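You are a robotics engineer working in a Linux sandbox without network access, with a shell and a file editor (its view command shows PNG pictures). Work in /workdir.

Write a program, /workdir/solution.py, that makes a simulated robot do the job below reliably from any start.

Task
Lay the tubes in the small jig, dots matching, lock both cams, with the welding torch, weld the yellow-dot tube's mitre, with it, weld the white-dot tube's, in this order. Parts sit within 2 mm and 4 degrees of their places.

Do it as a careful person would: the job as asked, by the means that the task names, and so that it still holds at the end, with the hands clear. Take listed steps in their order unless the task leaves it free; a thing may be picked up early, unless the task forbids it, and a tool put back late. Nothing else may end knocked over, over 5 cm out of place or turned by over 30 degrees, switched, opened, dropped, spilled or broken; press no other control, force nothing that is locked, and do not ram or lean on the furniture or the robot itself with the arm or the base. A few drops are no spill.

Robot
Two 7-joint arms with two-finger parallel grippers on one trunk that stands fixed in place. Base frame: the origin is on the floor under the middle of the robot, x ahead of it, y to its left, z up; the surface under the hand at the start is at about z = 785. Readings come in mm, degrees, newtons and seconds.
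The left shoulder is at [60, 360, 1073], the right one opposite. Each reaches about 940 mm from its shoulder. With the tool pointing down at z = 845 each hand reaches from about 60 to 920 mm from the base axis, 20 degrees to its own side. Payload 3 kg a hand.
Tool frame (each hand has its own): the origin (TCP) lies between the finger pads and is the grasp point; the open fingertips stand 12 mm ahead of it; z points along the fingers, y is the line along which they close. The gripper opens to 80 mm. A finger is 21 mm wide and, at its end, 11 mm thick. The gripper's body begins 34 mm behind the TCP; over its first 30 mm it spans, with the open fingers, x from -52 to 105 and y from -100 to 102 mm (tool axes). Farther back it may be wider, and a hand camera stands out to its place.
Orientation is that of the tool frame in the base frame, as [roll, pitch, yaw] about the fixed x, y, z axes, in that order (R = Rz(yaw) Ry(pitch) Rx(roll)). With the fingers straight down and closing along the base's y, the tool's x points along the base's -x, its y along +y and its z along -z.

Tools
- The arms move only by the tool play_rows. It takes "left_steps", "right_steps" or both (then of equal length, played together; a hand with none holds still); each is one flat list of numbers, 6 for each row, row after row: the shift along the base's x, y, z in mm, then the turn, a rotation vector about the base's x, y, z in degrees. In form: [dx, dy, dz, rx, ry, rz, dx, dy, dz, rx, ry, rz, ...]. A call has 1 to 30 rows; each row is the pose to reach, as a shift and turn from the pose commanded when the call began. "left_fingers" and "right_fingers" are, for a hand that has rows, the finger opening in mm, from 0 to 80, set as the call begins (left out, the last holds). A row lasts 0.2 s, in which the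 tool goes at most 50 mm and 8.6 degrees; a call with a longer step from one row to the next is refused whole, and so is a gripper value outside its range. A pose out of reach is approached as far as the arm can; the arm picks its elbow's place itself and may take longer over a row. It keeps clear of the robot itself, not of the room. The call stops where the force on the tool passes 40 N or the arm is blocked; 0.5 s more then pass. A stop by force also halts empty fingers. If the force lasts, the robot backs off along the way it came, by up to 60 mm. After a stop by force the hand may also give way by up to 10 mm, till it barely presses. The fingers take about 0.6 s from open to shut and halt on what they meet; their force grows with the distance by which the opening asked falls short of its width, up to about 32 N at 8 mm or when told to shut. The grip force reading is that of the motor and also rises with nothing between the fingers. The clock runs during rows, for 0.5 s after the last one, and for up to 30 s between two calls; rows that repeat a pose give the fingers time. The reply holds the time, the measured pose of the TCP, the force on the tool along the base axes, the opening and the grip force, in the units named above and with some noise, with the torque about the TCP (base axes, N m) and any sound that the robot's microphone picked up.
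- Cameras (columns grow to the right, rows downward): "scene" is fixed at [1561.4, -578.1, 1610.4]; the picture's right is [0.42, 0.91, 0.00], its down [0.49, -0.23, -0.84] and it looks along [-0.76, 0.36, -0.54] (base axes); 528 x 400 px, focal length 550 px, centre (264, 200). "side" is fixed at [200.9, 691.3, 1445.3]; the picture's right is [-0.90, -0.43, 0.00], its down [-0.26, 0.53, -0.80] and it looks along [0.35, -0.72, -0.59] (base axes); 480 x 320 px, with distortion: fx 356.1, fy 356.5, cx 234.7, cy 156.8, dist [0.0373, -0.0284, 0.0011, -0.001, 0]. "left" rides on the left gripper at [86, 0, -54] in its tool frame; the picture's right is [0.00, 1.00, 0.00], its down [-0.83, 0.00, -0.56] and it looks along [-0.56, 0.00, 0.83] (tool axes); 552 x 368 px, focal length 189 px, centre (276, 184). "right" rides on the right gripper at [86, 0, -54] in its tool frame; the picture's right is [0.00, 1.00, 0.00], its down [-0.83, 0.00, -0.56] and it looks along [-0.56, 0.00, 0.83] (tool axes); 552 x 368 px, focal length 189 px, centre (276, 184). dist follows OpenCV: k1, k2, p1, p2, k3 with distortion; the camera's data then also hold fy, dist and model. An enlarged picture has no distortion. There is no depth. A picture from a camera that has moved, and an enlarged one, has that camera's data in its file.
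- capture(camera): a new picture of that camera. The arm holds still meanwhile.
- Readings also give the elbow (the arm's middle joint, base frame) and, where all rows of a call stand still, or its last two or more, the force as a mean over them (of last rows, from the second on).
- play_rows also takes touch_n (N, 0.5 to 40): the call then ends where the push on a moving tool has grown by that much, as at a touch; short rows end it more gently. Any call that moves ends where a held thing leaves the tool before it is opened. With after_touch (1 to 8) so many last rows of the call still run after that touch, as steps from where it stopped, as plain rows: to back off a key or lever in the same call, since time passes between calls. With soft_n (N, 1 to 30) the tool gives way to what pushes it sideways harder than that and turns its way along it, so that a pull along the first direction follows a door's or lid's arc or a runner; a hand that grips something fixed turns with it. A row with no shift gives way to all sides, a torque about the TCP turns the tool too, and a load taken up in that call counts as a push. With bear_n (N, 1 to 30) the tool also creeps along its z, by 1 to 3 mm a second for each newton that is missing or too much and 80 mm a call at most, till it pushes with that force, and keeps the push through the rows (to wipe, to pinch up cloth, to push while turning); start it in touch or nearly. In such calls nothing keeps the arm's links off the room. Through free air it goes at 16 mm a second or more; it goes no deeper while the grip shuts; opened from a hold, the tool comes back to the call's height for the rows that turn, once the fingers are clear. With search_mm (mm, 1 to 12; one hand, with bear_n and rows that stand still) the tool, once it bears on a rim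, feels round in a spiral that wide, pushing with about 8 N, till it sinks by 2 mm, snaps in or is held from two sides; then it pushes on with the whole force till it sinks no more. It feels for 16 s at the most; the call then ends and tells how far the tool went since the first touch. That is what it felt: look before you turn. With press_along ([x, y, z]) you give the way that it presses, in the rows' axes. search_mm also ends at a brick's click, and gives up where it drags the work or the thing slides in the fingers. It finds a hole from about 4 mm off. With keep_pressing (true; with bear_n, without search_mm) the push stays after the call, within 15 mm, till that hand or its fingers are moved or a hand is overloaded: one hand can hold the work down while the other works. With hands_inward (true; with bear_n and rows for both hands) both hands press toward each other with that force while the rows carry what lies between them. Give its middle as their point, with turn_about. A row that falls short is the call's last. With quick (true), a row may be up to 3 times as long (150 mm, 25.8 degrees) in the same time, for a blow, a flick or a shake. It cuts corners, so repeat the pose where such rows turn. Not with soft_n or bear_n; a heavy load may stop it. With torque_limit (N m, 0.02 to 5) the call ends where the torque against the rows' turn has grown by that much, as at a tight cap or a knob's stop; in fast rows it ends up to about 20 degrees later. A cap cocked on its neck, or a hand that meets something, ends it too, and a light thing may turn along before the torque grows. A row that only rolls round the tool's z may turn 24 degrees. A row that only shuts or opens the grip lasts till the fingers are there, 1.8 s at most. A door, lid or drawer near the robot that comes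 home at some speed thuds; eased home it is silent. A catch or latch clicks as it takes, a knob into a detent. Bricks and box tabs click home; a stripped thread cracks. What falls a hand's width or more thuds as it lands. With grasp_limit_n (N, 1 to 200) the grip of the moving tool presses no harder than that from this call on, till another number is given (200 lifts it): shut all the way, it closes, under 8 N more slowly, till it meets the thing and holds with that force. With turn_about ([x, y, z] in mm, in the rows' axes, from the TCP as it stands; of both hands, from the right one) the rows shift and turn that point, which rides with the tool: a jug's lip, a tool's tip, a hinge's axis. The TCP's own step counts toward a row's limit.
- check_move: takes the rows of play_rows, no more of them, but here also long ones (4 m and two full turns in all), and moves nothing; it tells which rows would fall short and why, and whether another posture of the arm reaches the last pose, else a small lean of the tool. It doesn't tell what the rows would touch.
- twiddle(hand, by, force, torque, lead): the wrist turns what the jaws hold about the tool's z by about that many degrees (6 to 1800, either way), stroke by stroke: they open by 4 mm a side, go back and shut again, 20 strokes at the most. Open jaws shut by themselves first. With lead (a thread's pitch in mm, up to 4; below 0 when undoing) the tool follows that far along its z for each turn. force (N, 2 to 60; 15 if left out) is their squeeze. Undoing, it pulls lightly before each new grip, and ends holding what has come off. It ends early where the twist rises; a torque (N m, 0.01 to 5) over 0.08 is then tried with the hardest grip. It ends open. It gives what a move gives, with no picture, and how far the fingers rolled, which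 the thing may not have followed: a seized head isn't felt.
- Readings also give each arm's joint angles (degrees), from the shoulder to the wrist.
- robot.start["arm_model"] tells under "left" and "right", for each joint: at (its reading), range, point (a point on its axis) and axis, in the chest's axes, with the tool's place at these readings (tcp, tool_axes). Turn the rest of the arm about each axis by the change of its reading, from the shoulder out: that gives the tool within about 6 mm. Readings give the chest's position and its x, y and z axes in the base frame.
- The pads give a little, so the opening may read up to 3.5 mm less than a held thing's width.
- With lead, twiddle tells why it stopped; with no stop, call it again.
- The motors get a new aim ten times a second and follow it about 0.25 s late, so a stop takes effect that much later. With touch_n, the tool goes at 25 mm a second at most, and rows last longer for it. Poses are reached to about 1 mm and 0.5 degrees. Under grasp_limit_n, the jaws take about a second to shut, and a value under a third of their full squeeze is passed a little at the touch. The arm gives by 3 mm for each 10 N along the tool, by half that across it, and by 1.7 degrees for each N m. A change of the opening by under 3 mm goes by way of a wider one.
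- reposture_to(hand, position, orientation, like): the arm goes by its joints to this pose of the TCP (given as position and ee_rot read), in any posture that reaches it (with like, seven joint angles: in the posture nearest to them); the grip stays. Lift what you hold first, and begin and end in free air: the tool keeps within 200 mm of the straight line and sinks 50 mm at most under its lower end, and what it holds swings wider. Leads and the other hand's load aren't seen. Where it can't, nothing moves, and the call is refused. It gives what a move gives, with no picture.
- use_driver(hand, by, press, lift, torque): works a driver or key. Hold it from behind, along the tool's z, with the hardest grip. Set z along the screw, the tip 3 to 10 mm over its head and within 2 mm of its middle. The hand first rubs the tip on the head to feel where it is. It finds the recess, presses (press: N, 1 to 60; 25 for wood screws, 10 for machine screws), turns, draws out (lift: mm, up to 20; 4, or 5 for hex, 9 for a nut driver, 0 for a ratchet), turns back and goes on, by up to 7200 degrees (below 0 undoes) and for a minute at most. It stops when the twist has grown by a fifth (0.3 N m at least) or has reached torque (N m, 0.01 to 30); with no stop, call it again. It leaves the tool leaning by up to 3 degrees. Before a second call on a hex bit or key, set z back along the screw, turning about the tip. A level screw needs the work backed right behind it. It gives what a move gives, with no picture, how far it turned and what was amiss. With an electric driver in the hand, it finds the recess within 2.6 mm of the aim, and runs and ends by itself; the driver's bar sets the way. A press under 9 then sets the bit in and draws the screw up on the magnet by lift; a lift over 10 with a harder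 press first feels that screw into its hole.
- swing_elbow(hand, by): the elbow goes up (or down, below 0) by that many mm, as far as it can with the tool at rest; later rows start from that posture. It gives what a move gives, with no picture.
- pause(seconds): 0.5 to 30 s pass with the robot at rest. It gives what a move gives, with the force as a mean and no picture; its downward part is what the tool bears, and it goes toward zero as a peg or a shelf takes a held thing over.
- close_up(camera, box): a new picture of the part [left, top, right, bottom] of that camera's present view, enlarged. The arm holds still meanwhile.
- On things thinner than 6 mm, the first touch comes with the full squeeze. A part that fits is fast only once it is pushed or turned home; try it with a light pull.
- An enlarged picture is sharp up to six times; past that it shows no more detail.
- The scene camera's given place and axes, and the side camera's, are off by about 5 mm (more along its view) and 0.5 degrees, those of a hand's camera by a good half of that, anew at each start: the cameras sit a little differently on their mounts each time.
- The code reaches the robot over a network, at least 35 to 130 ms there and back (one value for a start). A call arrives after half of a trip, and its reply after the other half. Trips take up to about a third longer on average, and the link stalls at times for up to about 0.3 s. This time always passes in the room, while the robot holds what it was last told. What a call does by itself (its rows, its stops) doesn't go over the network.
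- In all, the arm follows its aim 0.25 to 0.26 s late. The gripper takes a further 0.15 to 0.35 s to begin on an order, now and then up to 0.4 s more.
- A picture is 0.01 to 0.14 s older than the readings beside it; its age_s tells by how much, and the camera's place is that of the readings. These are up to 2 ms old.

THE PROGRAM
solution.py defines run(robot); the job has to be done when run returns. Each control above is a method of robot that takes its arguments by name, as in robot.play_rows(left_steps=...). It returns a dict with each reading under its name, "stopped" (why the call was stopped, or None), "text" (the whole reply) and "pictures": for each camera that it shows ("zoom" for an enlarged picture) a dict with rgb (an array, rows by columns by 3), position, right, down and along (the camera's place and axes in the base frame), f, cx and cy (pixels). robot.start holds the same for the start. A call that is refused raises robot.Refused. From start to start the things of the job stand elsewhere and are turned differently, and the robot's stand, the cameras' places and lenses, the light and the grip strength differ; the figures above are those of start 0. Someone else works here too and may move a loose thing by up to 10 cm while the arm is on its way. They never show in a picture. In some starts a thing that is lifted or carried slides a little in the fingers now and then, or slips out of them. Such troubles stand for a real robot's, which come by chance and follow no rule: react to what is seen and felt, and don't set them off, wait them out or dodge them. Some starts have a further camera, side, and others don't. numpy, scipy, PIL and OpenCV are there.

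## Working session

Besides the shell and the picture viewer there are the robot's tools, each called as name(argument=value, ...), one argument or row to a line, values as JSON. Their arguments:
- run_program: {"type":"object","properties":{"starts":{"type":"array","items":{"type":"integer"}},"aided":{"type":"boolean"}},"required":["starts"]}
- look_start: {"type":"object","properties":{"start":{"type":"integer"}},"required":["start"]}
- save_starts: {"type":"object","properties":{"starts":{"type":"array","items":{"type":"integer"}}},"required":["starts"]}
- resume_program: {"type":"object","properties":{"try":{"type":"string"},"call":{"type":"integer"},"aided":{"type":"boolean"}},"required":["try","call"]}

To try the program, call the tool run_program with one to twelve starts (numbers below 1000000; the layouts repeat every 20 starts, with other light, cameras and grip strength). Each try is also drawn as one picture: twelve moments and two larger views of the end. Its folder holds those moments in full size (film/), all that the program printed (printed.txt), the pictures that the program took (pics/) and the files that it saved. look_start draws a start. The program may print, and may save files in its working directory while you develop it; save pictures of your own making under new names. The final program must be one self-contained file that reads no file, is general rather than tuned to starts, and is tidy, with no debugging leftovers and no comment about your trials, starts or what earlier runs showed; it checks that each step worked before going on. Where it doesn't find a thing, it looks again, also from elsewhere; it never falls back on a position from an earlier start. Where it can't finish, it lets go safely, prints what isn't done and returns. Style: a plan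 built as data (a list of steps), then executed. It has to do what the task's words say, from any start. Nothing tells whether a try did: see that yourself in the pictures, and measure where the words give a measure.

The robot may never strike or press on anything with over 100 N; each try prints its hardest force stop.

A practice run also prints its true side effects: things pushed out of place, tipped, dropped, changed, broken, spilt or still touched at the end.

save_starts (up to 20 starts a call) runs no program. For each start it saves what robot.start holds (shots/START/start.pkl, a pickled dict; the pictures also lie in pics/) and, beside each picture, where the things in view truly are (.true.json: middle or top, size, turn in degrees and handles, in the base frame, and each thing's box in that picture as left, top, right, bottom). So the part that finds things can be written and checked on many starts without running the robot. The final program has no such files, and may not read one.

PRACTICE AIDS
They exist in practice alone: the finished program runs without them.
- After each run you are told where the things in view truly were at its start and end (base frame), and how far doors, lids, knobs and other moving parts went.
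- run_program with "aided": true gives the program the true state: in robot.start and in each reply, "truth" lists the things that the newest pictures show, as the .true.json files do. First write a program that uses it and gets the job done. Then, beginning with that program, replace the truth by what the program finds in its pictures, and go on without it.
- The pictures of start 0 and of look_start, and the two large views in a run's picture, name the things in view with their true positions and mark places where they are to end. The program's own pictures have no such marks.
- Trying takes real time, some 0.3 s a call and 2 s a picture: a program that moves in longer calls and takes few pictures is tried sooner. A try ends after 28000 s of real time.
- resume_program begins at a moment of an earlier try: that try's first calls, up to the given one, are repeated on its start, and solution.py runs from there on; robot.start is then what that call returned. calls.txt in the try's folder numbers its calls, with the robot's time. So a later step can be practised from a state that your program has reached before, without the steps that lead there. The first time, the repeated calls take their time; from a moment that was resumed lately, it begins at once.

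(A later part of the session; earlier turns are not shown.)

View /workdir/runs/024_start4/film.png

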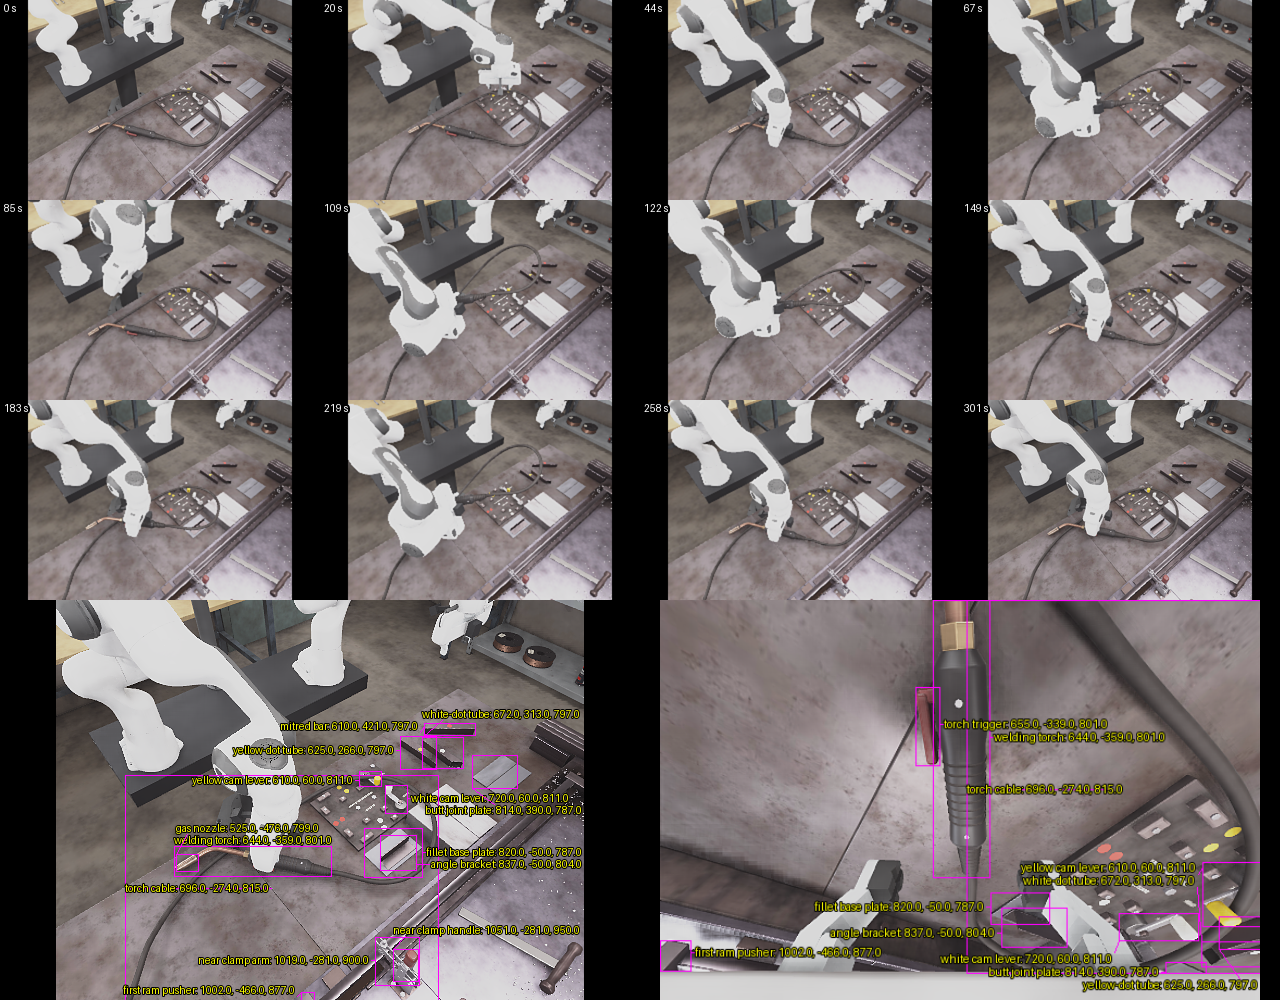

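```bash
cd /workdir && cat e6.py; for r in 019_start1 019_start4 019_start9; do echo $r; cut -c1-170 runs/$r/printed.txt | head -24; done; ls runs/019_start4 runs/020_start4
```

```text
def tt(b,tag,pic=True):
    T=b.snap('right','tmp')
    if pic: T.update(b.snap('scene',tag)); T.update(b.snap('side',tag+'s'))
    G,R=torch_truth(T)
    Rh=b.R('right'); loc=Rh.T@R
    print(tag,'tip',G+R@TIP,'tip in hand',Rh.T@(G+R@TIP-b.p('right')),'F',b.F('right'),'M tool',Rh.T@b.M('right'),'FL',b.F('left'))
    return G,R
def run(robot):
    b=B(robot); h='right'
    T=truth(robot.start)
    c=(np.array(T['white cam lever']['pivot'])+T['yellow cam lever']['pivot'])/2
    O=np.array([round(c[0]/5)*5,c[1]-147.5,795]); print(O)
    b.go('left',[450,480,1100])
    look(b,h,O+[-30,-300,0],330,0,25); T.update(b.snap(h,'look'))
    G,RT=torch_truth(T)
    a=RT[:,0]; yaw=np.degrees(np.arctan2(a[1],a[0])); R0=Rz(yaw)@DOWN
    g=G+8*a; g[2]=802
    b.go(h,g+[0,0,100],R0,fing=60); b.go(h,g,R0,v=15,hold=1)
    b.go(h,fing=0,hold=4); print(b.last['right_grip_force'])
    def ori(psi,e,roll):
        return Rz(psi)@Ry(-e)@Rx(roll)@DOWN
    def aim(tip,Rw,G,RT,**kw):
        D=Rw@RT.T
        return b.go(h,tip+D@(b.p(h)-G-RT@TIP),D@b.R(h),**kw)
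    b.go(h,g+[0,0,50],ori(yaw,5,0),v=15); tt(b,'a1',0)
    b.go(h,g+[0,0,130],ori(yaw,10,0),v=15); tt(b,'a2',0)
    b.go(h,g+[0,0,200],ori(yaw,14,40),v=15,w=5); tt(b,'a3',0)
    b.go(h,g+[0,0,250],ori(yaw-5,22,80),v=15,w=5); tt(b,'c0')
    b.go(h,g+[0,0,320],ori(15,52,90),v=15,w=5); G,RT=tt(b,'c1')
    Rw=torch_R(15,12)
    for k,(name,sx) in enumerate([('yellow',-1),('white',1)]):
        A=O+[80*sx,-12.5,25+5]
        aim(A+[0,0,60],Rw,G,RT,v=20,w=4); G,RT=tt(b,'over',0)
        aim(A,Rw,G,RT,v=8,hold=1); G,RT=tt(b,'c%d'%(2+3*k)); print('want',A,b.q(h))
        look(b,'left',A+[0,0,10],210,-90,60); b.snap('left','tipw_'+name); tt(b,'c%d'%(3+3*k))
        b.go('left',b.p('left')+[0,150,0])
        a,t,m=RT.T; k10=np.radians(10); x=-a*np.cos(k10)+t*np.sin(k10); RL=np.c_[x,np.cross(m,x),m]
        pl=G+RT@[-14,30,0]+RL@[8,-32,0]
        b.go('left',pl-RL[:,2]*200,RL,fing=70); print('left',b.q('left')); tt(b,'pre',0)
        b.go('left',pl-RL[:,2]*50,RL,v=20); tt(b,'near',0); b.go('left',pl,RL,v=10,hold=1); print('left',b.q('left'),RL.T@(b.p('left')-pl))
        G,RT=tt(b,'c%d'%(4+3*k)); b.snap('left','thumb_'+name)
        b.go('left',b.p('left')-RL[:,2]*200,v=20)
        b.go(h,b.p(h)+[0,0,30],v=10); G,RT=tt(b,'up',0)
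019_start1
[ 465.  -137.5  795. ]
34.9
a1 tip [ 319.12 -574.61  813.76] tip in hand [255.95 -76.13  15.22] F [ 0.2 -0.8 -6.5] M tool [ 0.02 -0.07  0.04] FL [-0.3  0.3  0.2]
a2 tip [ 323.76 -574.29  872.07] tip in hand [256.18 -76.52  14.66] F [ 0.5 -0.3 -8.7] M tool [ 0.06  0.01 -0.1 ] FL [ 0.3 -0.7  0.4]
a3 tip [ 318.88 -542.96  881.28] tip in hand [256.03 -76.66  15.02] F [-0.5 -0.2 -8.2] M tool [ 0.08  0.11 -0.06] FL [-0.3 -0.3 -1. ]
c0 tip [ 298.9  -471.99  886.3 ] tip in hand [256.58 -76.32  14.66] F [-0.2 -0.6 -7.5] M tool [0.11 0.04 0.04] FL [-0.5 -0.2  0.4]
c1 tip [ 372.68 -371.67  873.09] tip in hand [256.78 -76.16  13.99] F [-1.   0.  -6.8] M tool [ 0.08  0.03 -0.13] FL [-0.3  0.1 -0.4]
over tip [ 385.64 -148.79  883.94] tip in hand [255.64 -76.65  15.08] F [-0.4 -0.6 -8. ] M tool [ 0.06 -0.03 -0.06] FL [-0.5  0.   0.1]
c2 tip [ 385.34 -152.29  823.84] tip in hand [256.88 -76.1   15.19] F [-0.1  0.2 -7.3] M tool [ 0.06 -0.01 -0.04] FL [-0.6 -0.4 -0.1]
want [ 385. -150.  825.] [  12.5    0.3   -8.4  137.7   81.2   90.4 -100. ]
c3 tip [ 385.46 -152.28  823.87] tip in hand [256.65 -76.34  15.23] F [-0.4  0.1 -7.2] M tool [ 0.07 -0.04 -0.09] FL [ 0.3 -0.6  0.1]
left [  45.6  -16.1  -23.5  161.3  120.7   66.  -127. ]
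pre tip [ 385.46 -152.28  823.87] tip in hand [256.55 -76.14  15.23] F [-1.2 -0.5 -7.6] M tool [ 0.05 -0.03 -0.07] FL [ 0.1 -0.8 -1. ]
near tip [ 385.46 -152.28  823.87] tip in hand [256.69 -76.32  15.03] F [-0.4  0.3 -7.6] M tool [ 0.06 -0.02 -0.05] FL [-0.7 -0.1  0.3]
left [  54.7    8.6  -11.3  132.6  142.2   58.8 -127.5] [-0.14 -1.17  0.85]
c4 tip [ 385.47 -152.33  823.87] tip in hand [256.69 -76.28  15.3 ] F [ 0.9 -0.6 -8.2] M tool [ 0.11 -0.06 -0.09] FL [-0.6  0.8  0.6]
up tip [ 385.47 -153.33  853.87] tip in hand [256.49 -76.33  14.54] F [-0.2 -0.3 -7.9] M tool [ 0.01 -0.08 -0.06] FL [-0.1  0.5  0.1]
over tip [ 546.57 -149.13  885.9 ] tip in hand [255.64 -76.84  14.43] F [-0.2  0.1 -7.1] M tool [ 0.04 -0.07 -0.07] FL [-0.2  0.6  0.9]
c5 tip [ 543.49 -148.81  824.9 ] tip in hand [256.25 -76.89  14.6 ] F [-0.5 -0.5 -7.6] M tool [ 0.12 -0.02 -0.1 ] FL [ 0.9 -0.3 -0.8]
want [ 545. -150.  825.] [ 12.4  24.2 -11.4 105.8  84.2  96.7 -92.4]
c6 tip [ 543.49 -148.81  824.9 ] tip in hand [256.24 -76.86  15.01] F [-1.  -0.1 -7.1] M tool [ 0.07 -0.03 -0.09] FL [-0.3  0.4 -0.8]
left [  34.4    7.7  -20.   135.1  115.2   74.1 -117.4]
pre tip [ 543.44 -148.83  824.89] tip in hand [256.36 -76.78  14.62] F [ 0.4  0.4 -7.3] M tool [ 0.08 -0.01 -0.08] FL [-0.1  0.   1. ]
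near tip [ 543.49 -148.81  824.9 ] tip in hand [256.31 -77.01  14.39] F [-0.4 -0.2 -7.8] M tool [ 0.09 -0.03 -0.06] FL [-0.4 -0.6 -0.2]
019_start4
[665.  -87.5 795. ]
22.9
a1 tip [ 526.15 -499.51  791.19] tip in hand [254.63 -80.06  36.62] F [-0.3 -0.2 -6.9] M tool [0.1  0.02 0.03] FL [ 0.2  0.9 -0.6]
a2 tip [ 555.97 -488.26  800.53] tip in hand [238.09 -85.84  94.89] F [-0.5  0.  -6.7] M tool [ 0.17  0.19 -0.05] FL [ 0.4 -0.6  0.1]
a3 tip [ 522.99 -412.56  821.4 ] tip in hand [238.45 -86.1   93.25] F [ 0.6  0.3 -7. ] M tool [0.23 0.2  0.05] FL [-1.   0.6 -0.1]
c0 tip [ 574.46 -485.93  901.54] tip in hand [ 235.17  -84.29 -102.17] F [ 0.8 -0.2 -7.4] M tool [0.3  0.16 0.06] FL [-0.4  0.2  0.3]
c1 tip [ 634.74 -411.79  885.67] tip in hand [ 235.3   -83.77 -102.76] F [-0.2  0.6 -7.8] M tool [ 0.16  0.14 -0.11] FL [0.3 0.1 0.2]
over tip [ 587.86 -100.05  882.98] tip in hand [ 234.59  -84.28 -103.52] F [ 0.3 -0.3 -6.6] M tool [-0.03  0.01 -0.16] FL [0.  0.2 0.4]
c2 tip [ 584.51 -100.01  825.9 ] tip in hand [ 235.2   -84.07 -103.08] F [-0.6 -1.  -6.4] M tool [ 0.04  0.03 -0.17] FL [-0.3 -0.3  0.8]
want [ 585. -100.  825.] [-14.9  37.5  26.7 101.1  94.7  89.4 -94.2]
c3 tip [ 584.51 -100.01  825.9 ] tip in hand [ 235.33  -84.21 -102.83] F [-0.1 -0.8 -7.2] M tool [ 0.02  0.01 -0.14] FL [0.3 0.2 0.8]
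left [  -1.6   11.2    9.5  130.   107.    74.3 -115.6]
pre tip [584.46 -99.91 825.89] tip in hand [ 234.9   -84.18 -102.31] F [-0.2 -0.3 -7.2] M tool [ 0.01 -0.01 -0.16] FL [-0.6  0.1  0.3]
near tip [ 584.46 -101.02  825.88] tip in hand [ 234.66  -84.01 -103.49] F [ 0.2 -0.1 -6.8] M tool [ 0.02 -0.02 -0.18] FL [-0.5  0.  -0.8]
left [  14.    27.9   15.3  105.4  118.3   55.9 -116.1] [ 1.88  0.23 -0.23]
c4 tip [ 585.63 -101.    825.93] tip in hand [ 234.87  -84.65 -102.18] F [ 1.6 -2.3 -6.3] M tool [ 0.07  0.04 -0.27] FL [-1.6  1.9 -0.6]
Traceback (most recent call last):
  File "solution.py", line 121, in run
    b.go(h,b.p(h)+[0,0,30],v=10); G,RT=tt(b,'up',0)
                                       ~~^^^^^^^^^^
019_start9
[665.  -87.5 795. ]
33.6
a1 tip [ 524.85 -501.52  791.22] tip in hand [256.94 -82.4   38.54] F [-0.2  0.8 -7.6] M tool [0.11 0.07 0.09] FL [ 0.2  0.7 -0.5]
a2 tip [ 536.95 -495.94  837.63] tip in hand [254.43 -82.87  50.9 ] F [-0.1  1.5 -8.7] M tool [ 0.15 -0.05 -0.08] FL [0.8 0.5 0.1]
a3 tip [ 529.28 -451.37  849.7 ] tip in hand [253.99 -87.52  49.01] F [  4.    2.2 -15.6] M tool [ 0.41  0.29 -0.87] FL [-0.1  0.  -0.3]
c0 tip [ 494.94 -386.28  879.35] tip in hand [258.96 -85.7   19.56] F [-0.9  0.4 -8. ] M tool [ 0.11 -0.06 -0.08] FL [-0.5 -0.3 -0.7]
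c1 tip [ 586.99 -290.72  864.12] tip in hand [259.45 -84.64  20.58] F [-0.7  0.3 -7. ] M tool [ 0.13  0.13 -0.08] FL [-0.4 -0.2  0.5]
over tip [ 586.68 -101.07  884.93] tip in hand [259.13 -84.84  19.7 ] F [-0.1 -0.2 -7.1] M tool [ 0.08 -0.   -0.15] FL [-0.4 -1.2 -0.4]
c2 tip [ 584.57 -100.78  824.93] tip in hand [259.   -85.22  20.13] F [ 0.8 -0.3 -7.7] M tool [ 0.06 -0.01 -0.12] FL [0.3 0.2 0.1]
want [ 585. -100.  825.] [-15.6  40.7  30.1  86.3  65.7  88.  -81. ]
c3 tip [584.57 -99.78 824.93] tip in hand [259.3  -85.8   20.28] F [-0.4 -0.5 -7.6] M tool [ 0.1   0.04 -0.15] FL [-1.2  0.1 -1. ]
left [   0.2   10.6    8.8  130.2  107.9   73.4 -115.6]
pre tip [ 584.45 -100.89  824.89] tip in hand [259.54 -84.84  19.6 ] F [ 0.  -0.2 -8. ] M tool [ 0.1   0.01 -0.15] FL [-0.2 -0.1  0.3]
near tip [ 584.57 -100.89  824.92] tip in hand [259.36 -85.17  19.38] F [-0.4 -1.  -7. ] M tool [ 0.1   0.06 -0.12] FL [ 0.1 -0.1  0.4]
left [  16.1   27.8   13.5  105.2  119.5   55.7 -116.4] [2.16 0.57 2.18]
c4 tip [ 584.57 -100.89  824.92] tip in hand [259.3  -85.08  19.59] F [ 0.1 -0.6 -7. ] M tool [ 0.07  0.03 -0.13] FL [-0.2  0.5  0.2]
up tip [583.45 -98.78 856.9 ] tip in hand [258.97 -84.99  20.59] F [ 0.7 -0.9 -7.6] M tool [ 0.14  0.02 -0.15] FL [-0.3  0.5 -1. ]
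   ! 49.4 ['right hand out of reach, approached as far as the arm can: row 7 (row 7: the arm is stretched; short by 20.0 mm and 0.0 degrees)']
over tip [ 691.51 -102.01  875.9 ] tip in hand [259.54 -85.    19.84] F [ 0.6  0.6 -7.8] M tool [ 0.1   0.04 -0.18] FL [-0.4  0.2  0.1]
   ! 50.4 ['right hand out of reach, approached as far as the arm can: row 1 (row 1: the arm is stretched; short by 6.0 mm and 0.0 degrees)']
c5 tip [ 691.51 -101.01  874.9 ] tip in hand [259.54 -85.22  19.75] F [-0.4 -0.3 -6.3] M tool [ 0.11 -0.01 -0.15] FL [-0.5  0.8 -0.4]
want [ 745. -100.  825.] [ -2.6  71.7  31.4  26.4  56.9  97.6 -54.9]
c6 tip [ 691.51 -101.01  874.9 ] tip in hand [259.71 -85.23  20.36] F [-0.2  0.  -7.8] M tool [ 0.09  0.02 -0.14] FL [ 0.2 -0.1 -0.5]
left [  -1.7   22.     9.7  107.5  102.    71.  -104.4]
runs/019_start4:
c0.pkl
c0.png
c0s.pkl
c0s.png
c1.pkl
c1.png
c1s.pkl
c1s.png
c2.pkl
c2.png
c2s.pkl
c2s.png
c3.pkl
c3.png
c3s.pkl
c3s.png
c4.pkl
c4.png
c4s.pkl
c4s.png
calls.txt
film
film.png
look.pkl
look.png
pics
printed.txt
solution.py
thumb_yellow.pkl
thumb_yellow.png
tipw_yellow.pkl
tipw_yellow.png
tmp.pkl
tmp.png

runs/020_start4:
calls.txt
film
film.png
log.pkl
pics
printed.txt
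solution.py
```

View /workdir/runs/019_start9/film.png

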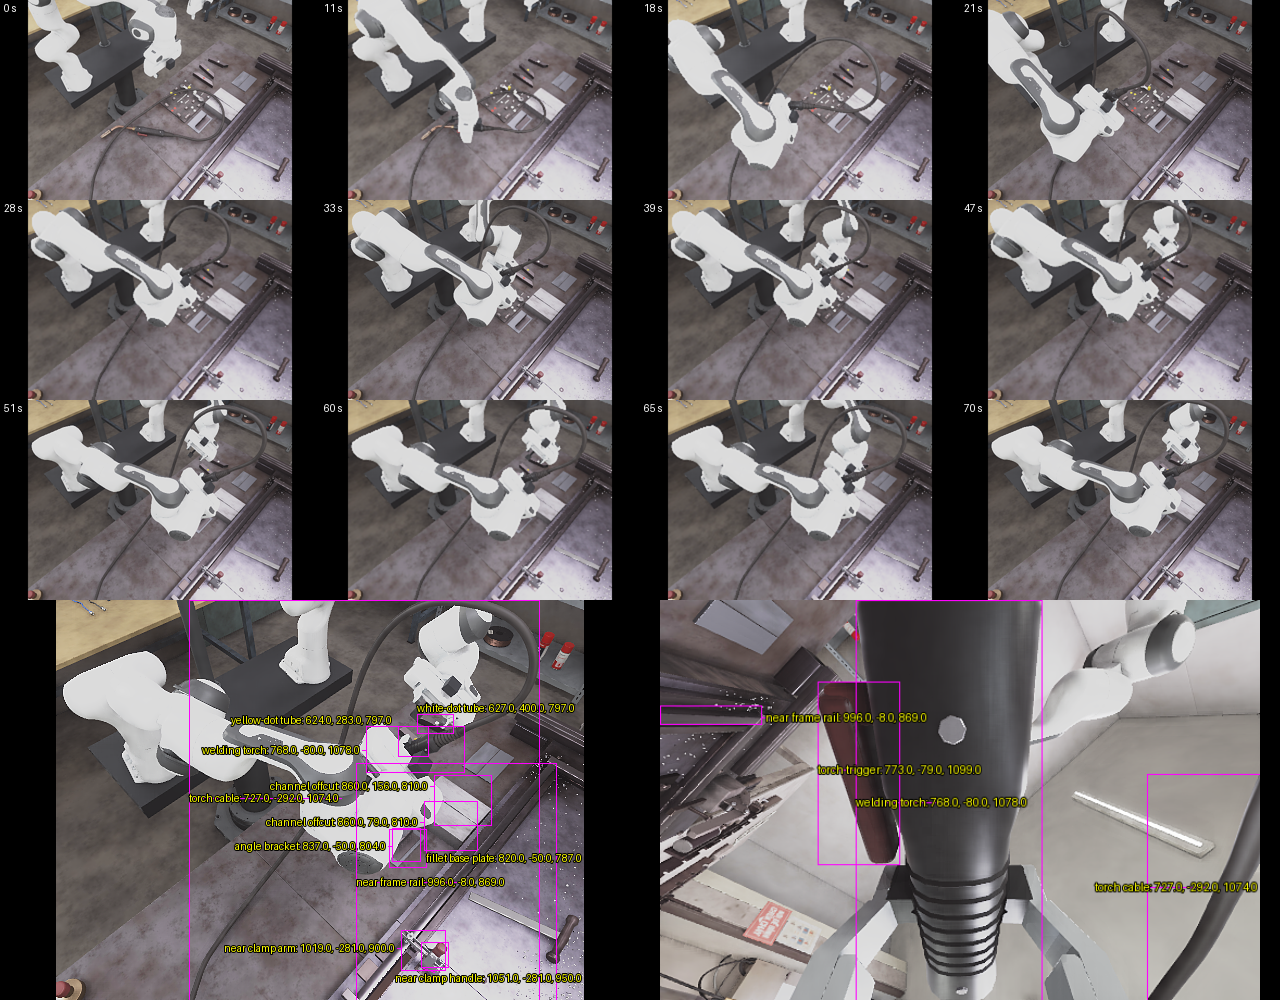

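```bash
cd /workdir && ls && wc -l src/*.py && cat src/a_core.py src/g_arms.py
```

```text
build.sh
d1.py
dev.py
e4.py
e6.py
hook.py
kin.py
lg.py
lib1.py
main.py
mont.py
old
pics
rep.py
res.py
runs
shots
solution.py
src
stage1.py
start0
survey.py
t1.py
t10.py
t11.py
t2.py
t3.py
t4.py
t5.py
t6.py
t7.py
t8.py
t9.py
v
x1.py
  100 src/a_core.py
  123 src/b_dots.py
   81 src/c_shapes.py
   44 src/d_parts.py
  109 src/e_torch.py
   47 src/f_jig.py
  172 src/g_arms.py
  460 src/h_job.py
 1136 total
import cv2
import numpy as np
from scipy.optimize import least_squares
from scipy.spatial.transform import Rotation


# ---------------------------------------------------------------- geometry

def rotation(x=0.0, y=0.0, z=0.0):
    """Matrix of a rotation vector given in degrees."""
    return Rotation.from_rotvec([x, y, z], degrees=True).as_matrix()


def rotation_vector(matrix):
    return Rotation.from_matrix(matrix).as_rotvec(degrees=True)


def norm(vector):
    return float(np.linalg.norm(vector))


def unit(vectors):
    vectors = np.asarray(vectors, float)
    return vectors / np.maximum(np.linalg.norm(vectors, axis=-1, keepdims=True), 1e-9)


def wrap(angle):
    return (angle + 180.0) % 360.0 - 180.0


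def bearing(vector):
    return float(np.degrees(np.arctan2(vector[1], vector[0])))


class Pose:
    """A rigid frame; `pose @ other` chains frames or maps points."""

    def __init__(self, p=(0.0, 0.0, 0.0), R=None):
        self.p = np.array(p, float)
        self.R = np.eye(3) if R is None else R

    def __matmul__(self, other):
        if isinstance(other, Pose):
            return Pose(self.p + self.R @ other.p, self.R @ other.R)
        return np.asarray(other, float) @ self.R.T + self.p

    @property
    def inverse(self):
        return Pose(-self.R.T @ self.p, self.R.T)

    @property
    def yaw(self):
        return bearing(self.R[:, 0])

    def shifted(self, vector):
        return Pose(self.p + vector, self.R)

    def raised(self, dz):
        return self.shifted([0.0, 0.0, dz])

    def at_height(self, z):
        return self.raised(z - self.p[2])

    def gap_to(self, other):
        """Distance in mm and angle in degrees to another pose."""
        return norm(other.p - self.p), norm(rotation_vector(other.R @ self.R.T))


DOWN = np.diag([-1.0, 1.0, -1.0])
CAMERA_IN_TOOL = np.array([86.0, 0.0, -54.0])
CAMERA_PITCH = 34.0


# ---------------------------------------------------------------- pictures

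class View:
    """A picture with its camera, corrected by `mount`: shift, turn and focal error."""

    def __init__(self, picture, mount=np.zeros(7)):
        self.picture = picture
        self.rgb = picture['rgb']
        stated = Pose(picture['position'], np.c_[picture['right'], picture['down'], picture['along']])
        self.pose = stated @ Pose(mount[:3], rotation(*mount[3:6]))
        self.f = picture['f'] * (1.0 + mount[6] / 100.0)
        self.centre = np.array([picture['cx'], picture['cy']])

    def project(self, points):
        local = (np.asarray(points, float) - self.pose.p) @ self.pose.R
        return local[..., :2] / np.maximum(local[..., 2:], 1e-3) * self.f + self.centre

    def rays(self, pixels):
        flat = (np.asarray(pixels, float) - self.centre) / self.f
        return unit(np.concatenate([flat, np.ones_like(flat[..., :1])], -1) @ self.pose.R.T)

    def sample(self, image, points):
        """Values of an image of this view at 3-D points; zero outside the picture."""
        pixels = (self.project(points) - 0.5).astype(np.float32)
        grid = pixels.reshape(-1, pixels.shape[-2], 2)
        values = cv2.remap(image, grid, None, cv2.INTER_LINEAR)
        return values.reshape(pixels.shape[:-1] + image.shape[2:])


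# ---------------------------------------------------------------- the arms

class Setback(Exception):
    """A step could not be done."""


MAX_ROWS = 30
CLEAR_Z = TABLE_Z + 120.0


def viewpoint(target, distance, yaw, slant, above):
    """Tool pose whose camera sees `target` `slant` degrees off the vertical and `above` its own axis."""
    R = rotation(z=yaw) @ rotation(y=CAMERA_PITCH - slant - above) @ DOWN
    sight = rotation(z=yaw) @ rotation(y=-slant) @ [0.0, 0.0, -1.0]
    return Pose(target - distance * sight - R @ CAMERA_IN_TOOL, R)


class Rig:
    """The robot and its latest readings."""

    def __init__(self, robot):
        self.robot, self.readings = robot, robot.start
        self.left, self.right = Hand(self, 'left'), Hand(self, 'right')

    def play(self, paths, **options):
        """Run one call along {hand: poses}; False if it was stopped."""
        for hand, poses in paths.items():
            now = hand.pose
            rows = [np.r_[pose.p - now.p, rotation_vector(pose.R @ now.R.T)] for pose in poses]
            options[hand.side + '_steps'] = np.concatenate(rows).tolist()
        self.readings = self.robot.play_rows(**options)
        return not self.readings['stopped']


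class Hand:
    """One arm with its gripper and camera."""

    def __init__(self, rig, side):
        self.rig, self.side, self.sign = rig, side, 1 if side == 'left' else -1
        self.shoulder = np.array(rig.readings['chest position']) + [60.0, 360.0 * self.sign, 0.0]
        self.mount = np.zeros(7)

    def reading(self, name):
        return self.rig.readings[f'{self.side}_{name}']

    @property
    def pose(self):
        turn = Rotation.from_euler('xyz', self.reading('ee_rot'), degrees=True)
        return Pose(self.reading('position'), turn.as_matrix())

    @property
    def gap(self):
        return self.reading('finger_gap')

    def azimuth(self, point):
        return bearing(point - self.shoulder)

    def wrist_roll(self, pose):
        """About what the last joint reads at a pose, within the turn that it can make."""
        return wrap(self.sign * (bearing(pose.R[:, 1]) - 90 - self.azimuth(pose.p)) + 45) - 45

    def spare_reach(self, pose):
        """How far, in mm, the arm is from being stretched at a pose."""
        wrist = pose.p - 207.0 * pose.R[:, 2] - self.shoulder
        along = wrist @ pose.R[:, 2]
        return 719.0 - np.hypot(along, norm(wrist - along * pose.R[:, 2]) - 88.0)

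    def route(self, goals, speed, turn):
        """Rows through the goals, easing into each, the way round that the wrist allows."""
        start, rows = self.pose, []
        joint = self.reading('joint angles')[6]
        roll = joint + wrap(self.wrist_roll(start) - joint)
        for goal in goals:
            spin = wrap(bearing(goal.R[:, 1]) - bearing(start.R[:, 1]))
            roll += self.sign * (spin - self.azimuth(goal.p) + self.azimuth(start.p))
            if abs(spin) > 30:
                unwind = 360 * round((self.wrist_roll(goal) - roll) / 360)
                roll, spin = roll + unwind, spin + self.sign * unwind
            tilt = rotation_vector(rotation(z=-spin) @ goal.R @ start.R.T)
            count = int(1.5 * max(norm(goal.p - start.p) / speed, (abs(spin) + norm(tilt)) / turn)) + 1
            for t in np.arange(1, count + 1) / count:
                s = t * t * (3 - 2 * t)
                rows.append(Pose(start.p + s * (goal.p - start.p),
                                 rotation(z=s * spin) @ rotation(*(s * tilt)) @ start.R))
            start = goal
        return rows

    def follow(self, rows, fingers=None, **options):
        """Play any number of rows; False if they were stopped or the arm fell well short."""
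        if fingers is not None:
            options[self.side + '_fingers'] = fingers
        calls = -(-len(rows) // MAX_ROWS)
        size = -(-len(rows) // calls)
        for first in range(0, len(rows), size):
            chunk = rows[first:first + size]
            distance, angle = self.pose.gap_to(chunk[0])
            if distance > 49 or angle > 8.5:
                chunk = (self.route(chunk[:1], 45, 8) + chunk[1:])[:MAX_ROWS]
            if not self.rig.play({self: chunk}, **options) or not self.is_at(chunk[-1], 15, 8):
                return False
        return True

    def is_at(self, pose, distance, angle):
        return all(np.less(self.pose.gap_to(pose), (distance, angle)))

    def move(self, *goals, speed=45.0, turn=8.0, exact=False, **options):
        """Go through the goals in straight lines; False if the hand didn't get there."""
        arrived = self.follow(self.route(goals, speed, turn) + [goals[-1]], **options)
        for _ in range(2 if exact else 0):
            if arrived and not self.is_at(goals[-1], 0.4, 0.2):
                arrived = self.follow([goals[-1]] * 2, **options)
        return arrived

    def feel_toward(self, goal, force, step=3.0):
        """Go slowly toward a pose till something is touched; returns the distance left."""
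        start = self.pose
        count = int(norm(goal.p - start.p) / step) + 1
        self.follow([Pose(start.p + (goal.p - start.p) * (k + 1) / count, goal.R) for k in range(count)],
                    touch_n=force)
        return norm(goal.p - self.pose.p)

    def set_fingers(self, opening):
        self.follow([self.pose] * 4, fingers=opening)

    def travel(self, goal, **options):
        """Take the empty hand to a pose, passing over what stands on the table."""
        start = self.pose
        stops = [pose.at_height(CLEAR_Z) for pose in (start, goal) if pose.p[2] < CLEAR_Z - 5]
        arrived = self.move(*stops, goal, **options)
        if self.rig.readings['stopped']:
            raise Setback(f'the {self.side} arm met something on its way')
        return arrived

    def straighten(self, goal):
        """Reach a pose high up by way of the joints, with the elbow on top; False if refused."""
        self.move(self.pose.at_height(max(self.pose.p[2], goal.p[2])))
        like = [-self.sign * self.azimuth(goal.p), 20, 0, 110, 0, 55, self.wrist_roll(goal)]
        try:
            self.rig.readings = self.rig.robot.reposture_to(
                hand=self.side, position=goal.p.tolist(), like=like,
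                orientation=Rotation.from_matrix(goal.R).as_euler('xyz', degrees=True).tolist())
        except self.rig.robot.Refused:
            return False
        return True

    def untwist(self):
        """Bring the shoulder back to its plain posture if it has wound up."""
        if abs(self.reading('joint angles')[2]) > 60:
            self.straighten(self.pose.at_height(max(self.pose.p[2], CLEAR_Z + 100)))

    def picture(self, around=None, radius=0.0):
        """A view from rest: the whole picture, or enlarged to a ball round a point."""
        self.rig.readings = self.rig.robot.pause(seconds=0.5)
        if around is None:
            return View(self.rig.robot.capture(camera=self.side)['pictures'][self.side], self.mount)
        camera = self.pose @ Pose(CAMERA_IN_TOOL, rotation(y=-CAMERA_PITCH) @ rotation(z=90))
        ball = camera.inverse @ (around + radius * np.vstack([np.eye(3), -np.eye(3)]))
        pixels = np.clip(ball[:, :2] / np.maximum(ball[:, 2:], 1) * 189.3 + [276, 184], 0, [552, 368])
        if np.ptp(pixels, axis=0).min() < 20:
            return self.picture()
        box = np.r_[pixels.min(0), pixels.max(0)].astype(int).tolist()
        return View(self.rig.robot.close_up(camera=self.side, box=box)['pictures']['zoom'], self.mount)

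    def look(self, target, distance, yaw, slant, radius=None, above=15.0):
        """Go to a viewpoint, drawn in if it is out of reach, and take a picture."""
        goal = viewpoint(target, distance, yaw, slant, above)
        while self.spare_reach(goal) < 20:
            goal = goal.shifted(10 * unit(self.shoulder - goal.p))
        self.travel(goal)
        return self.picture(target, radius) if radius else self.picture()
```

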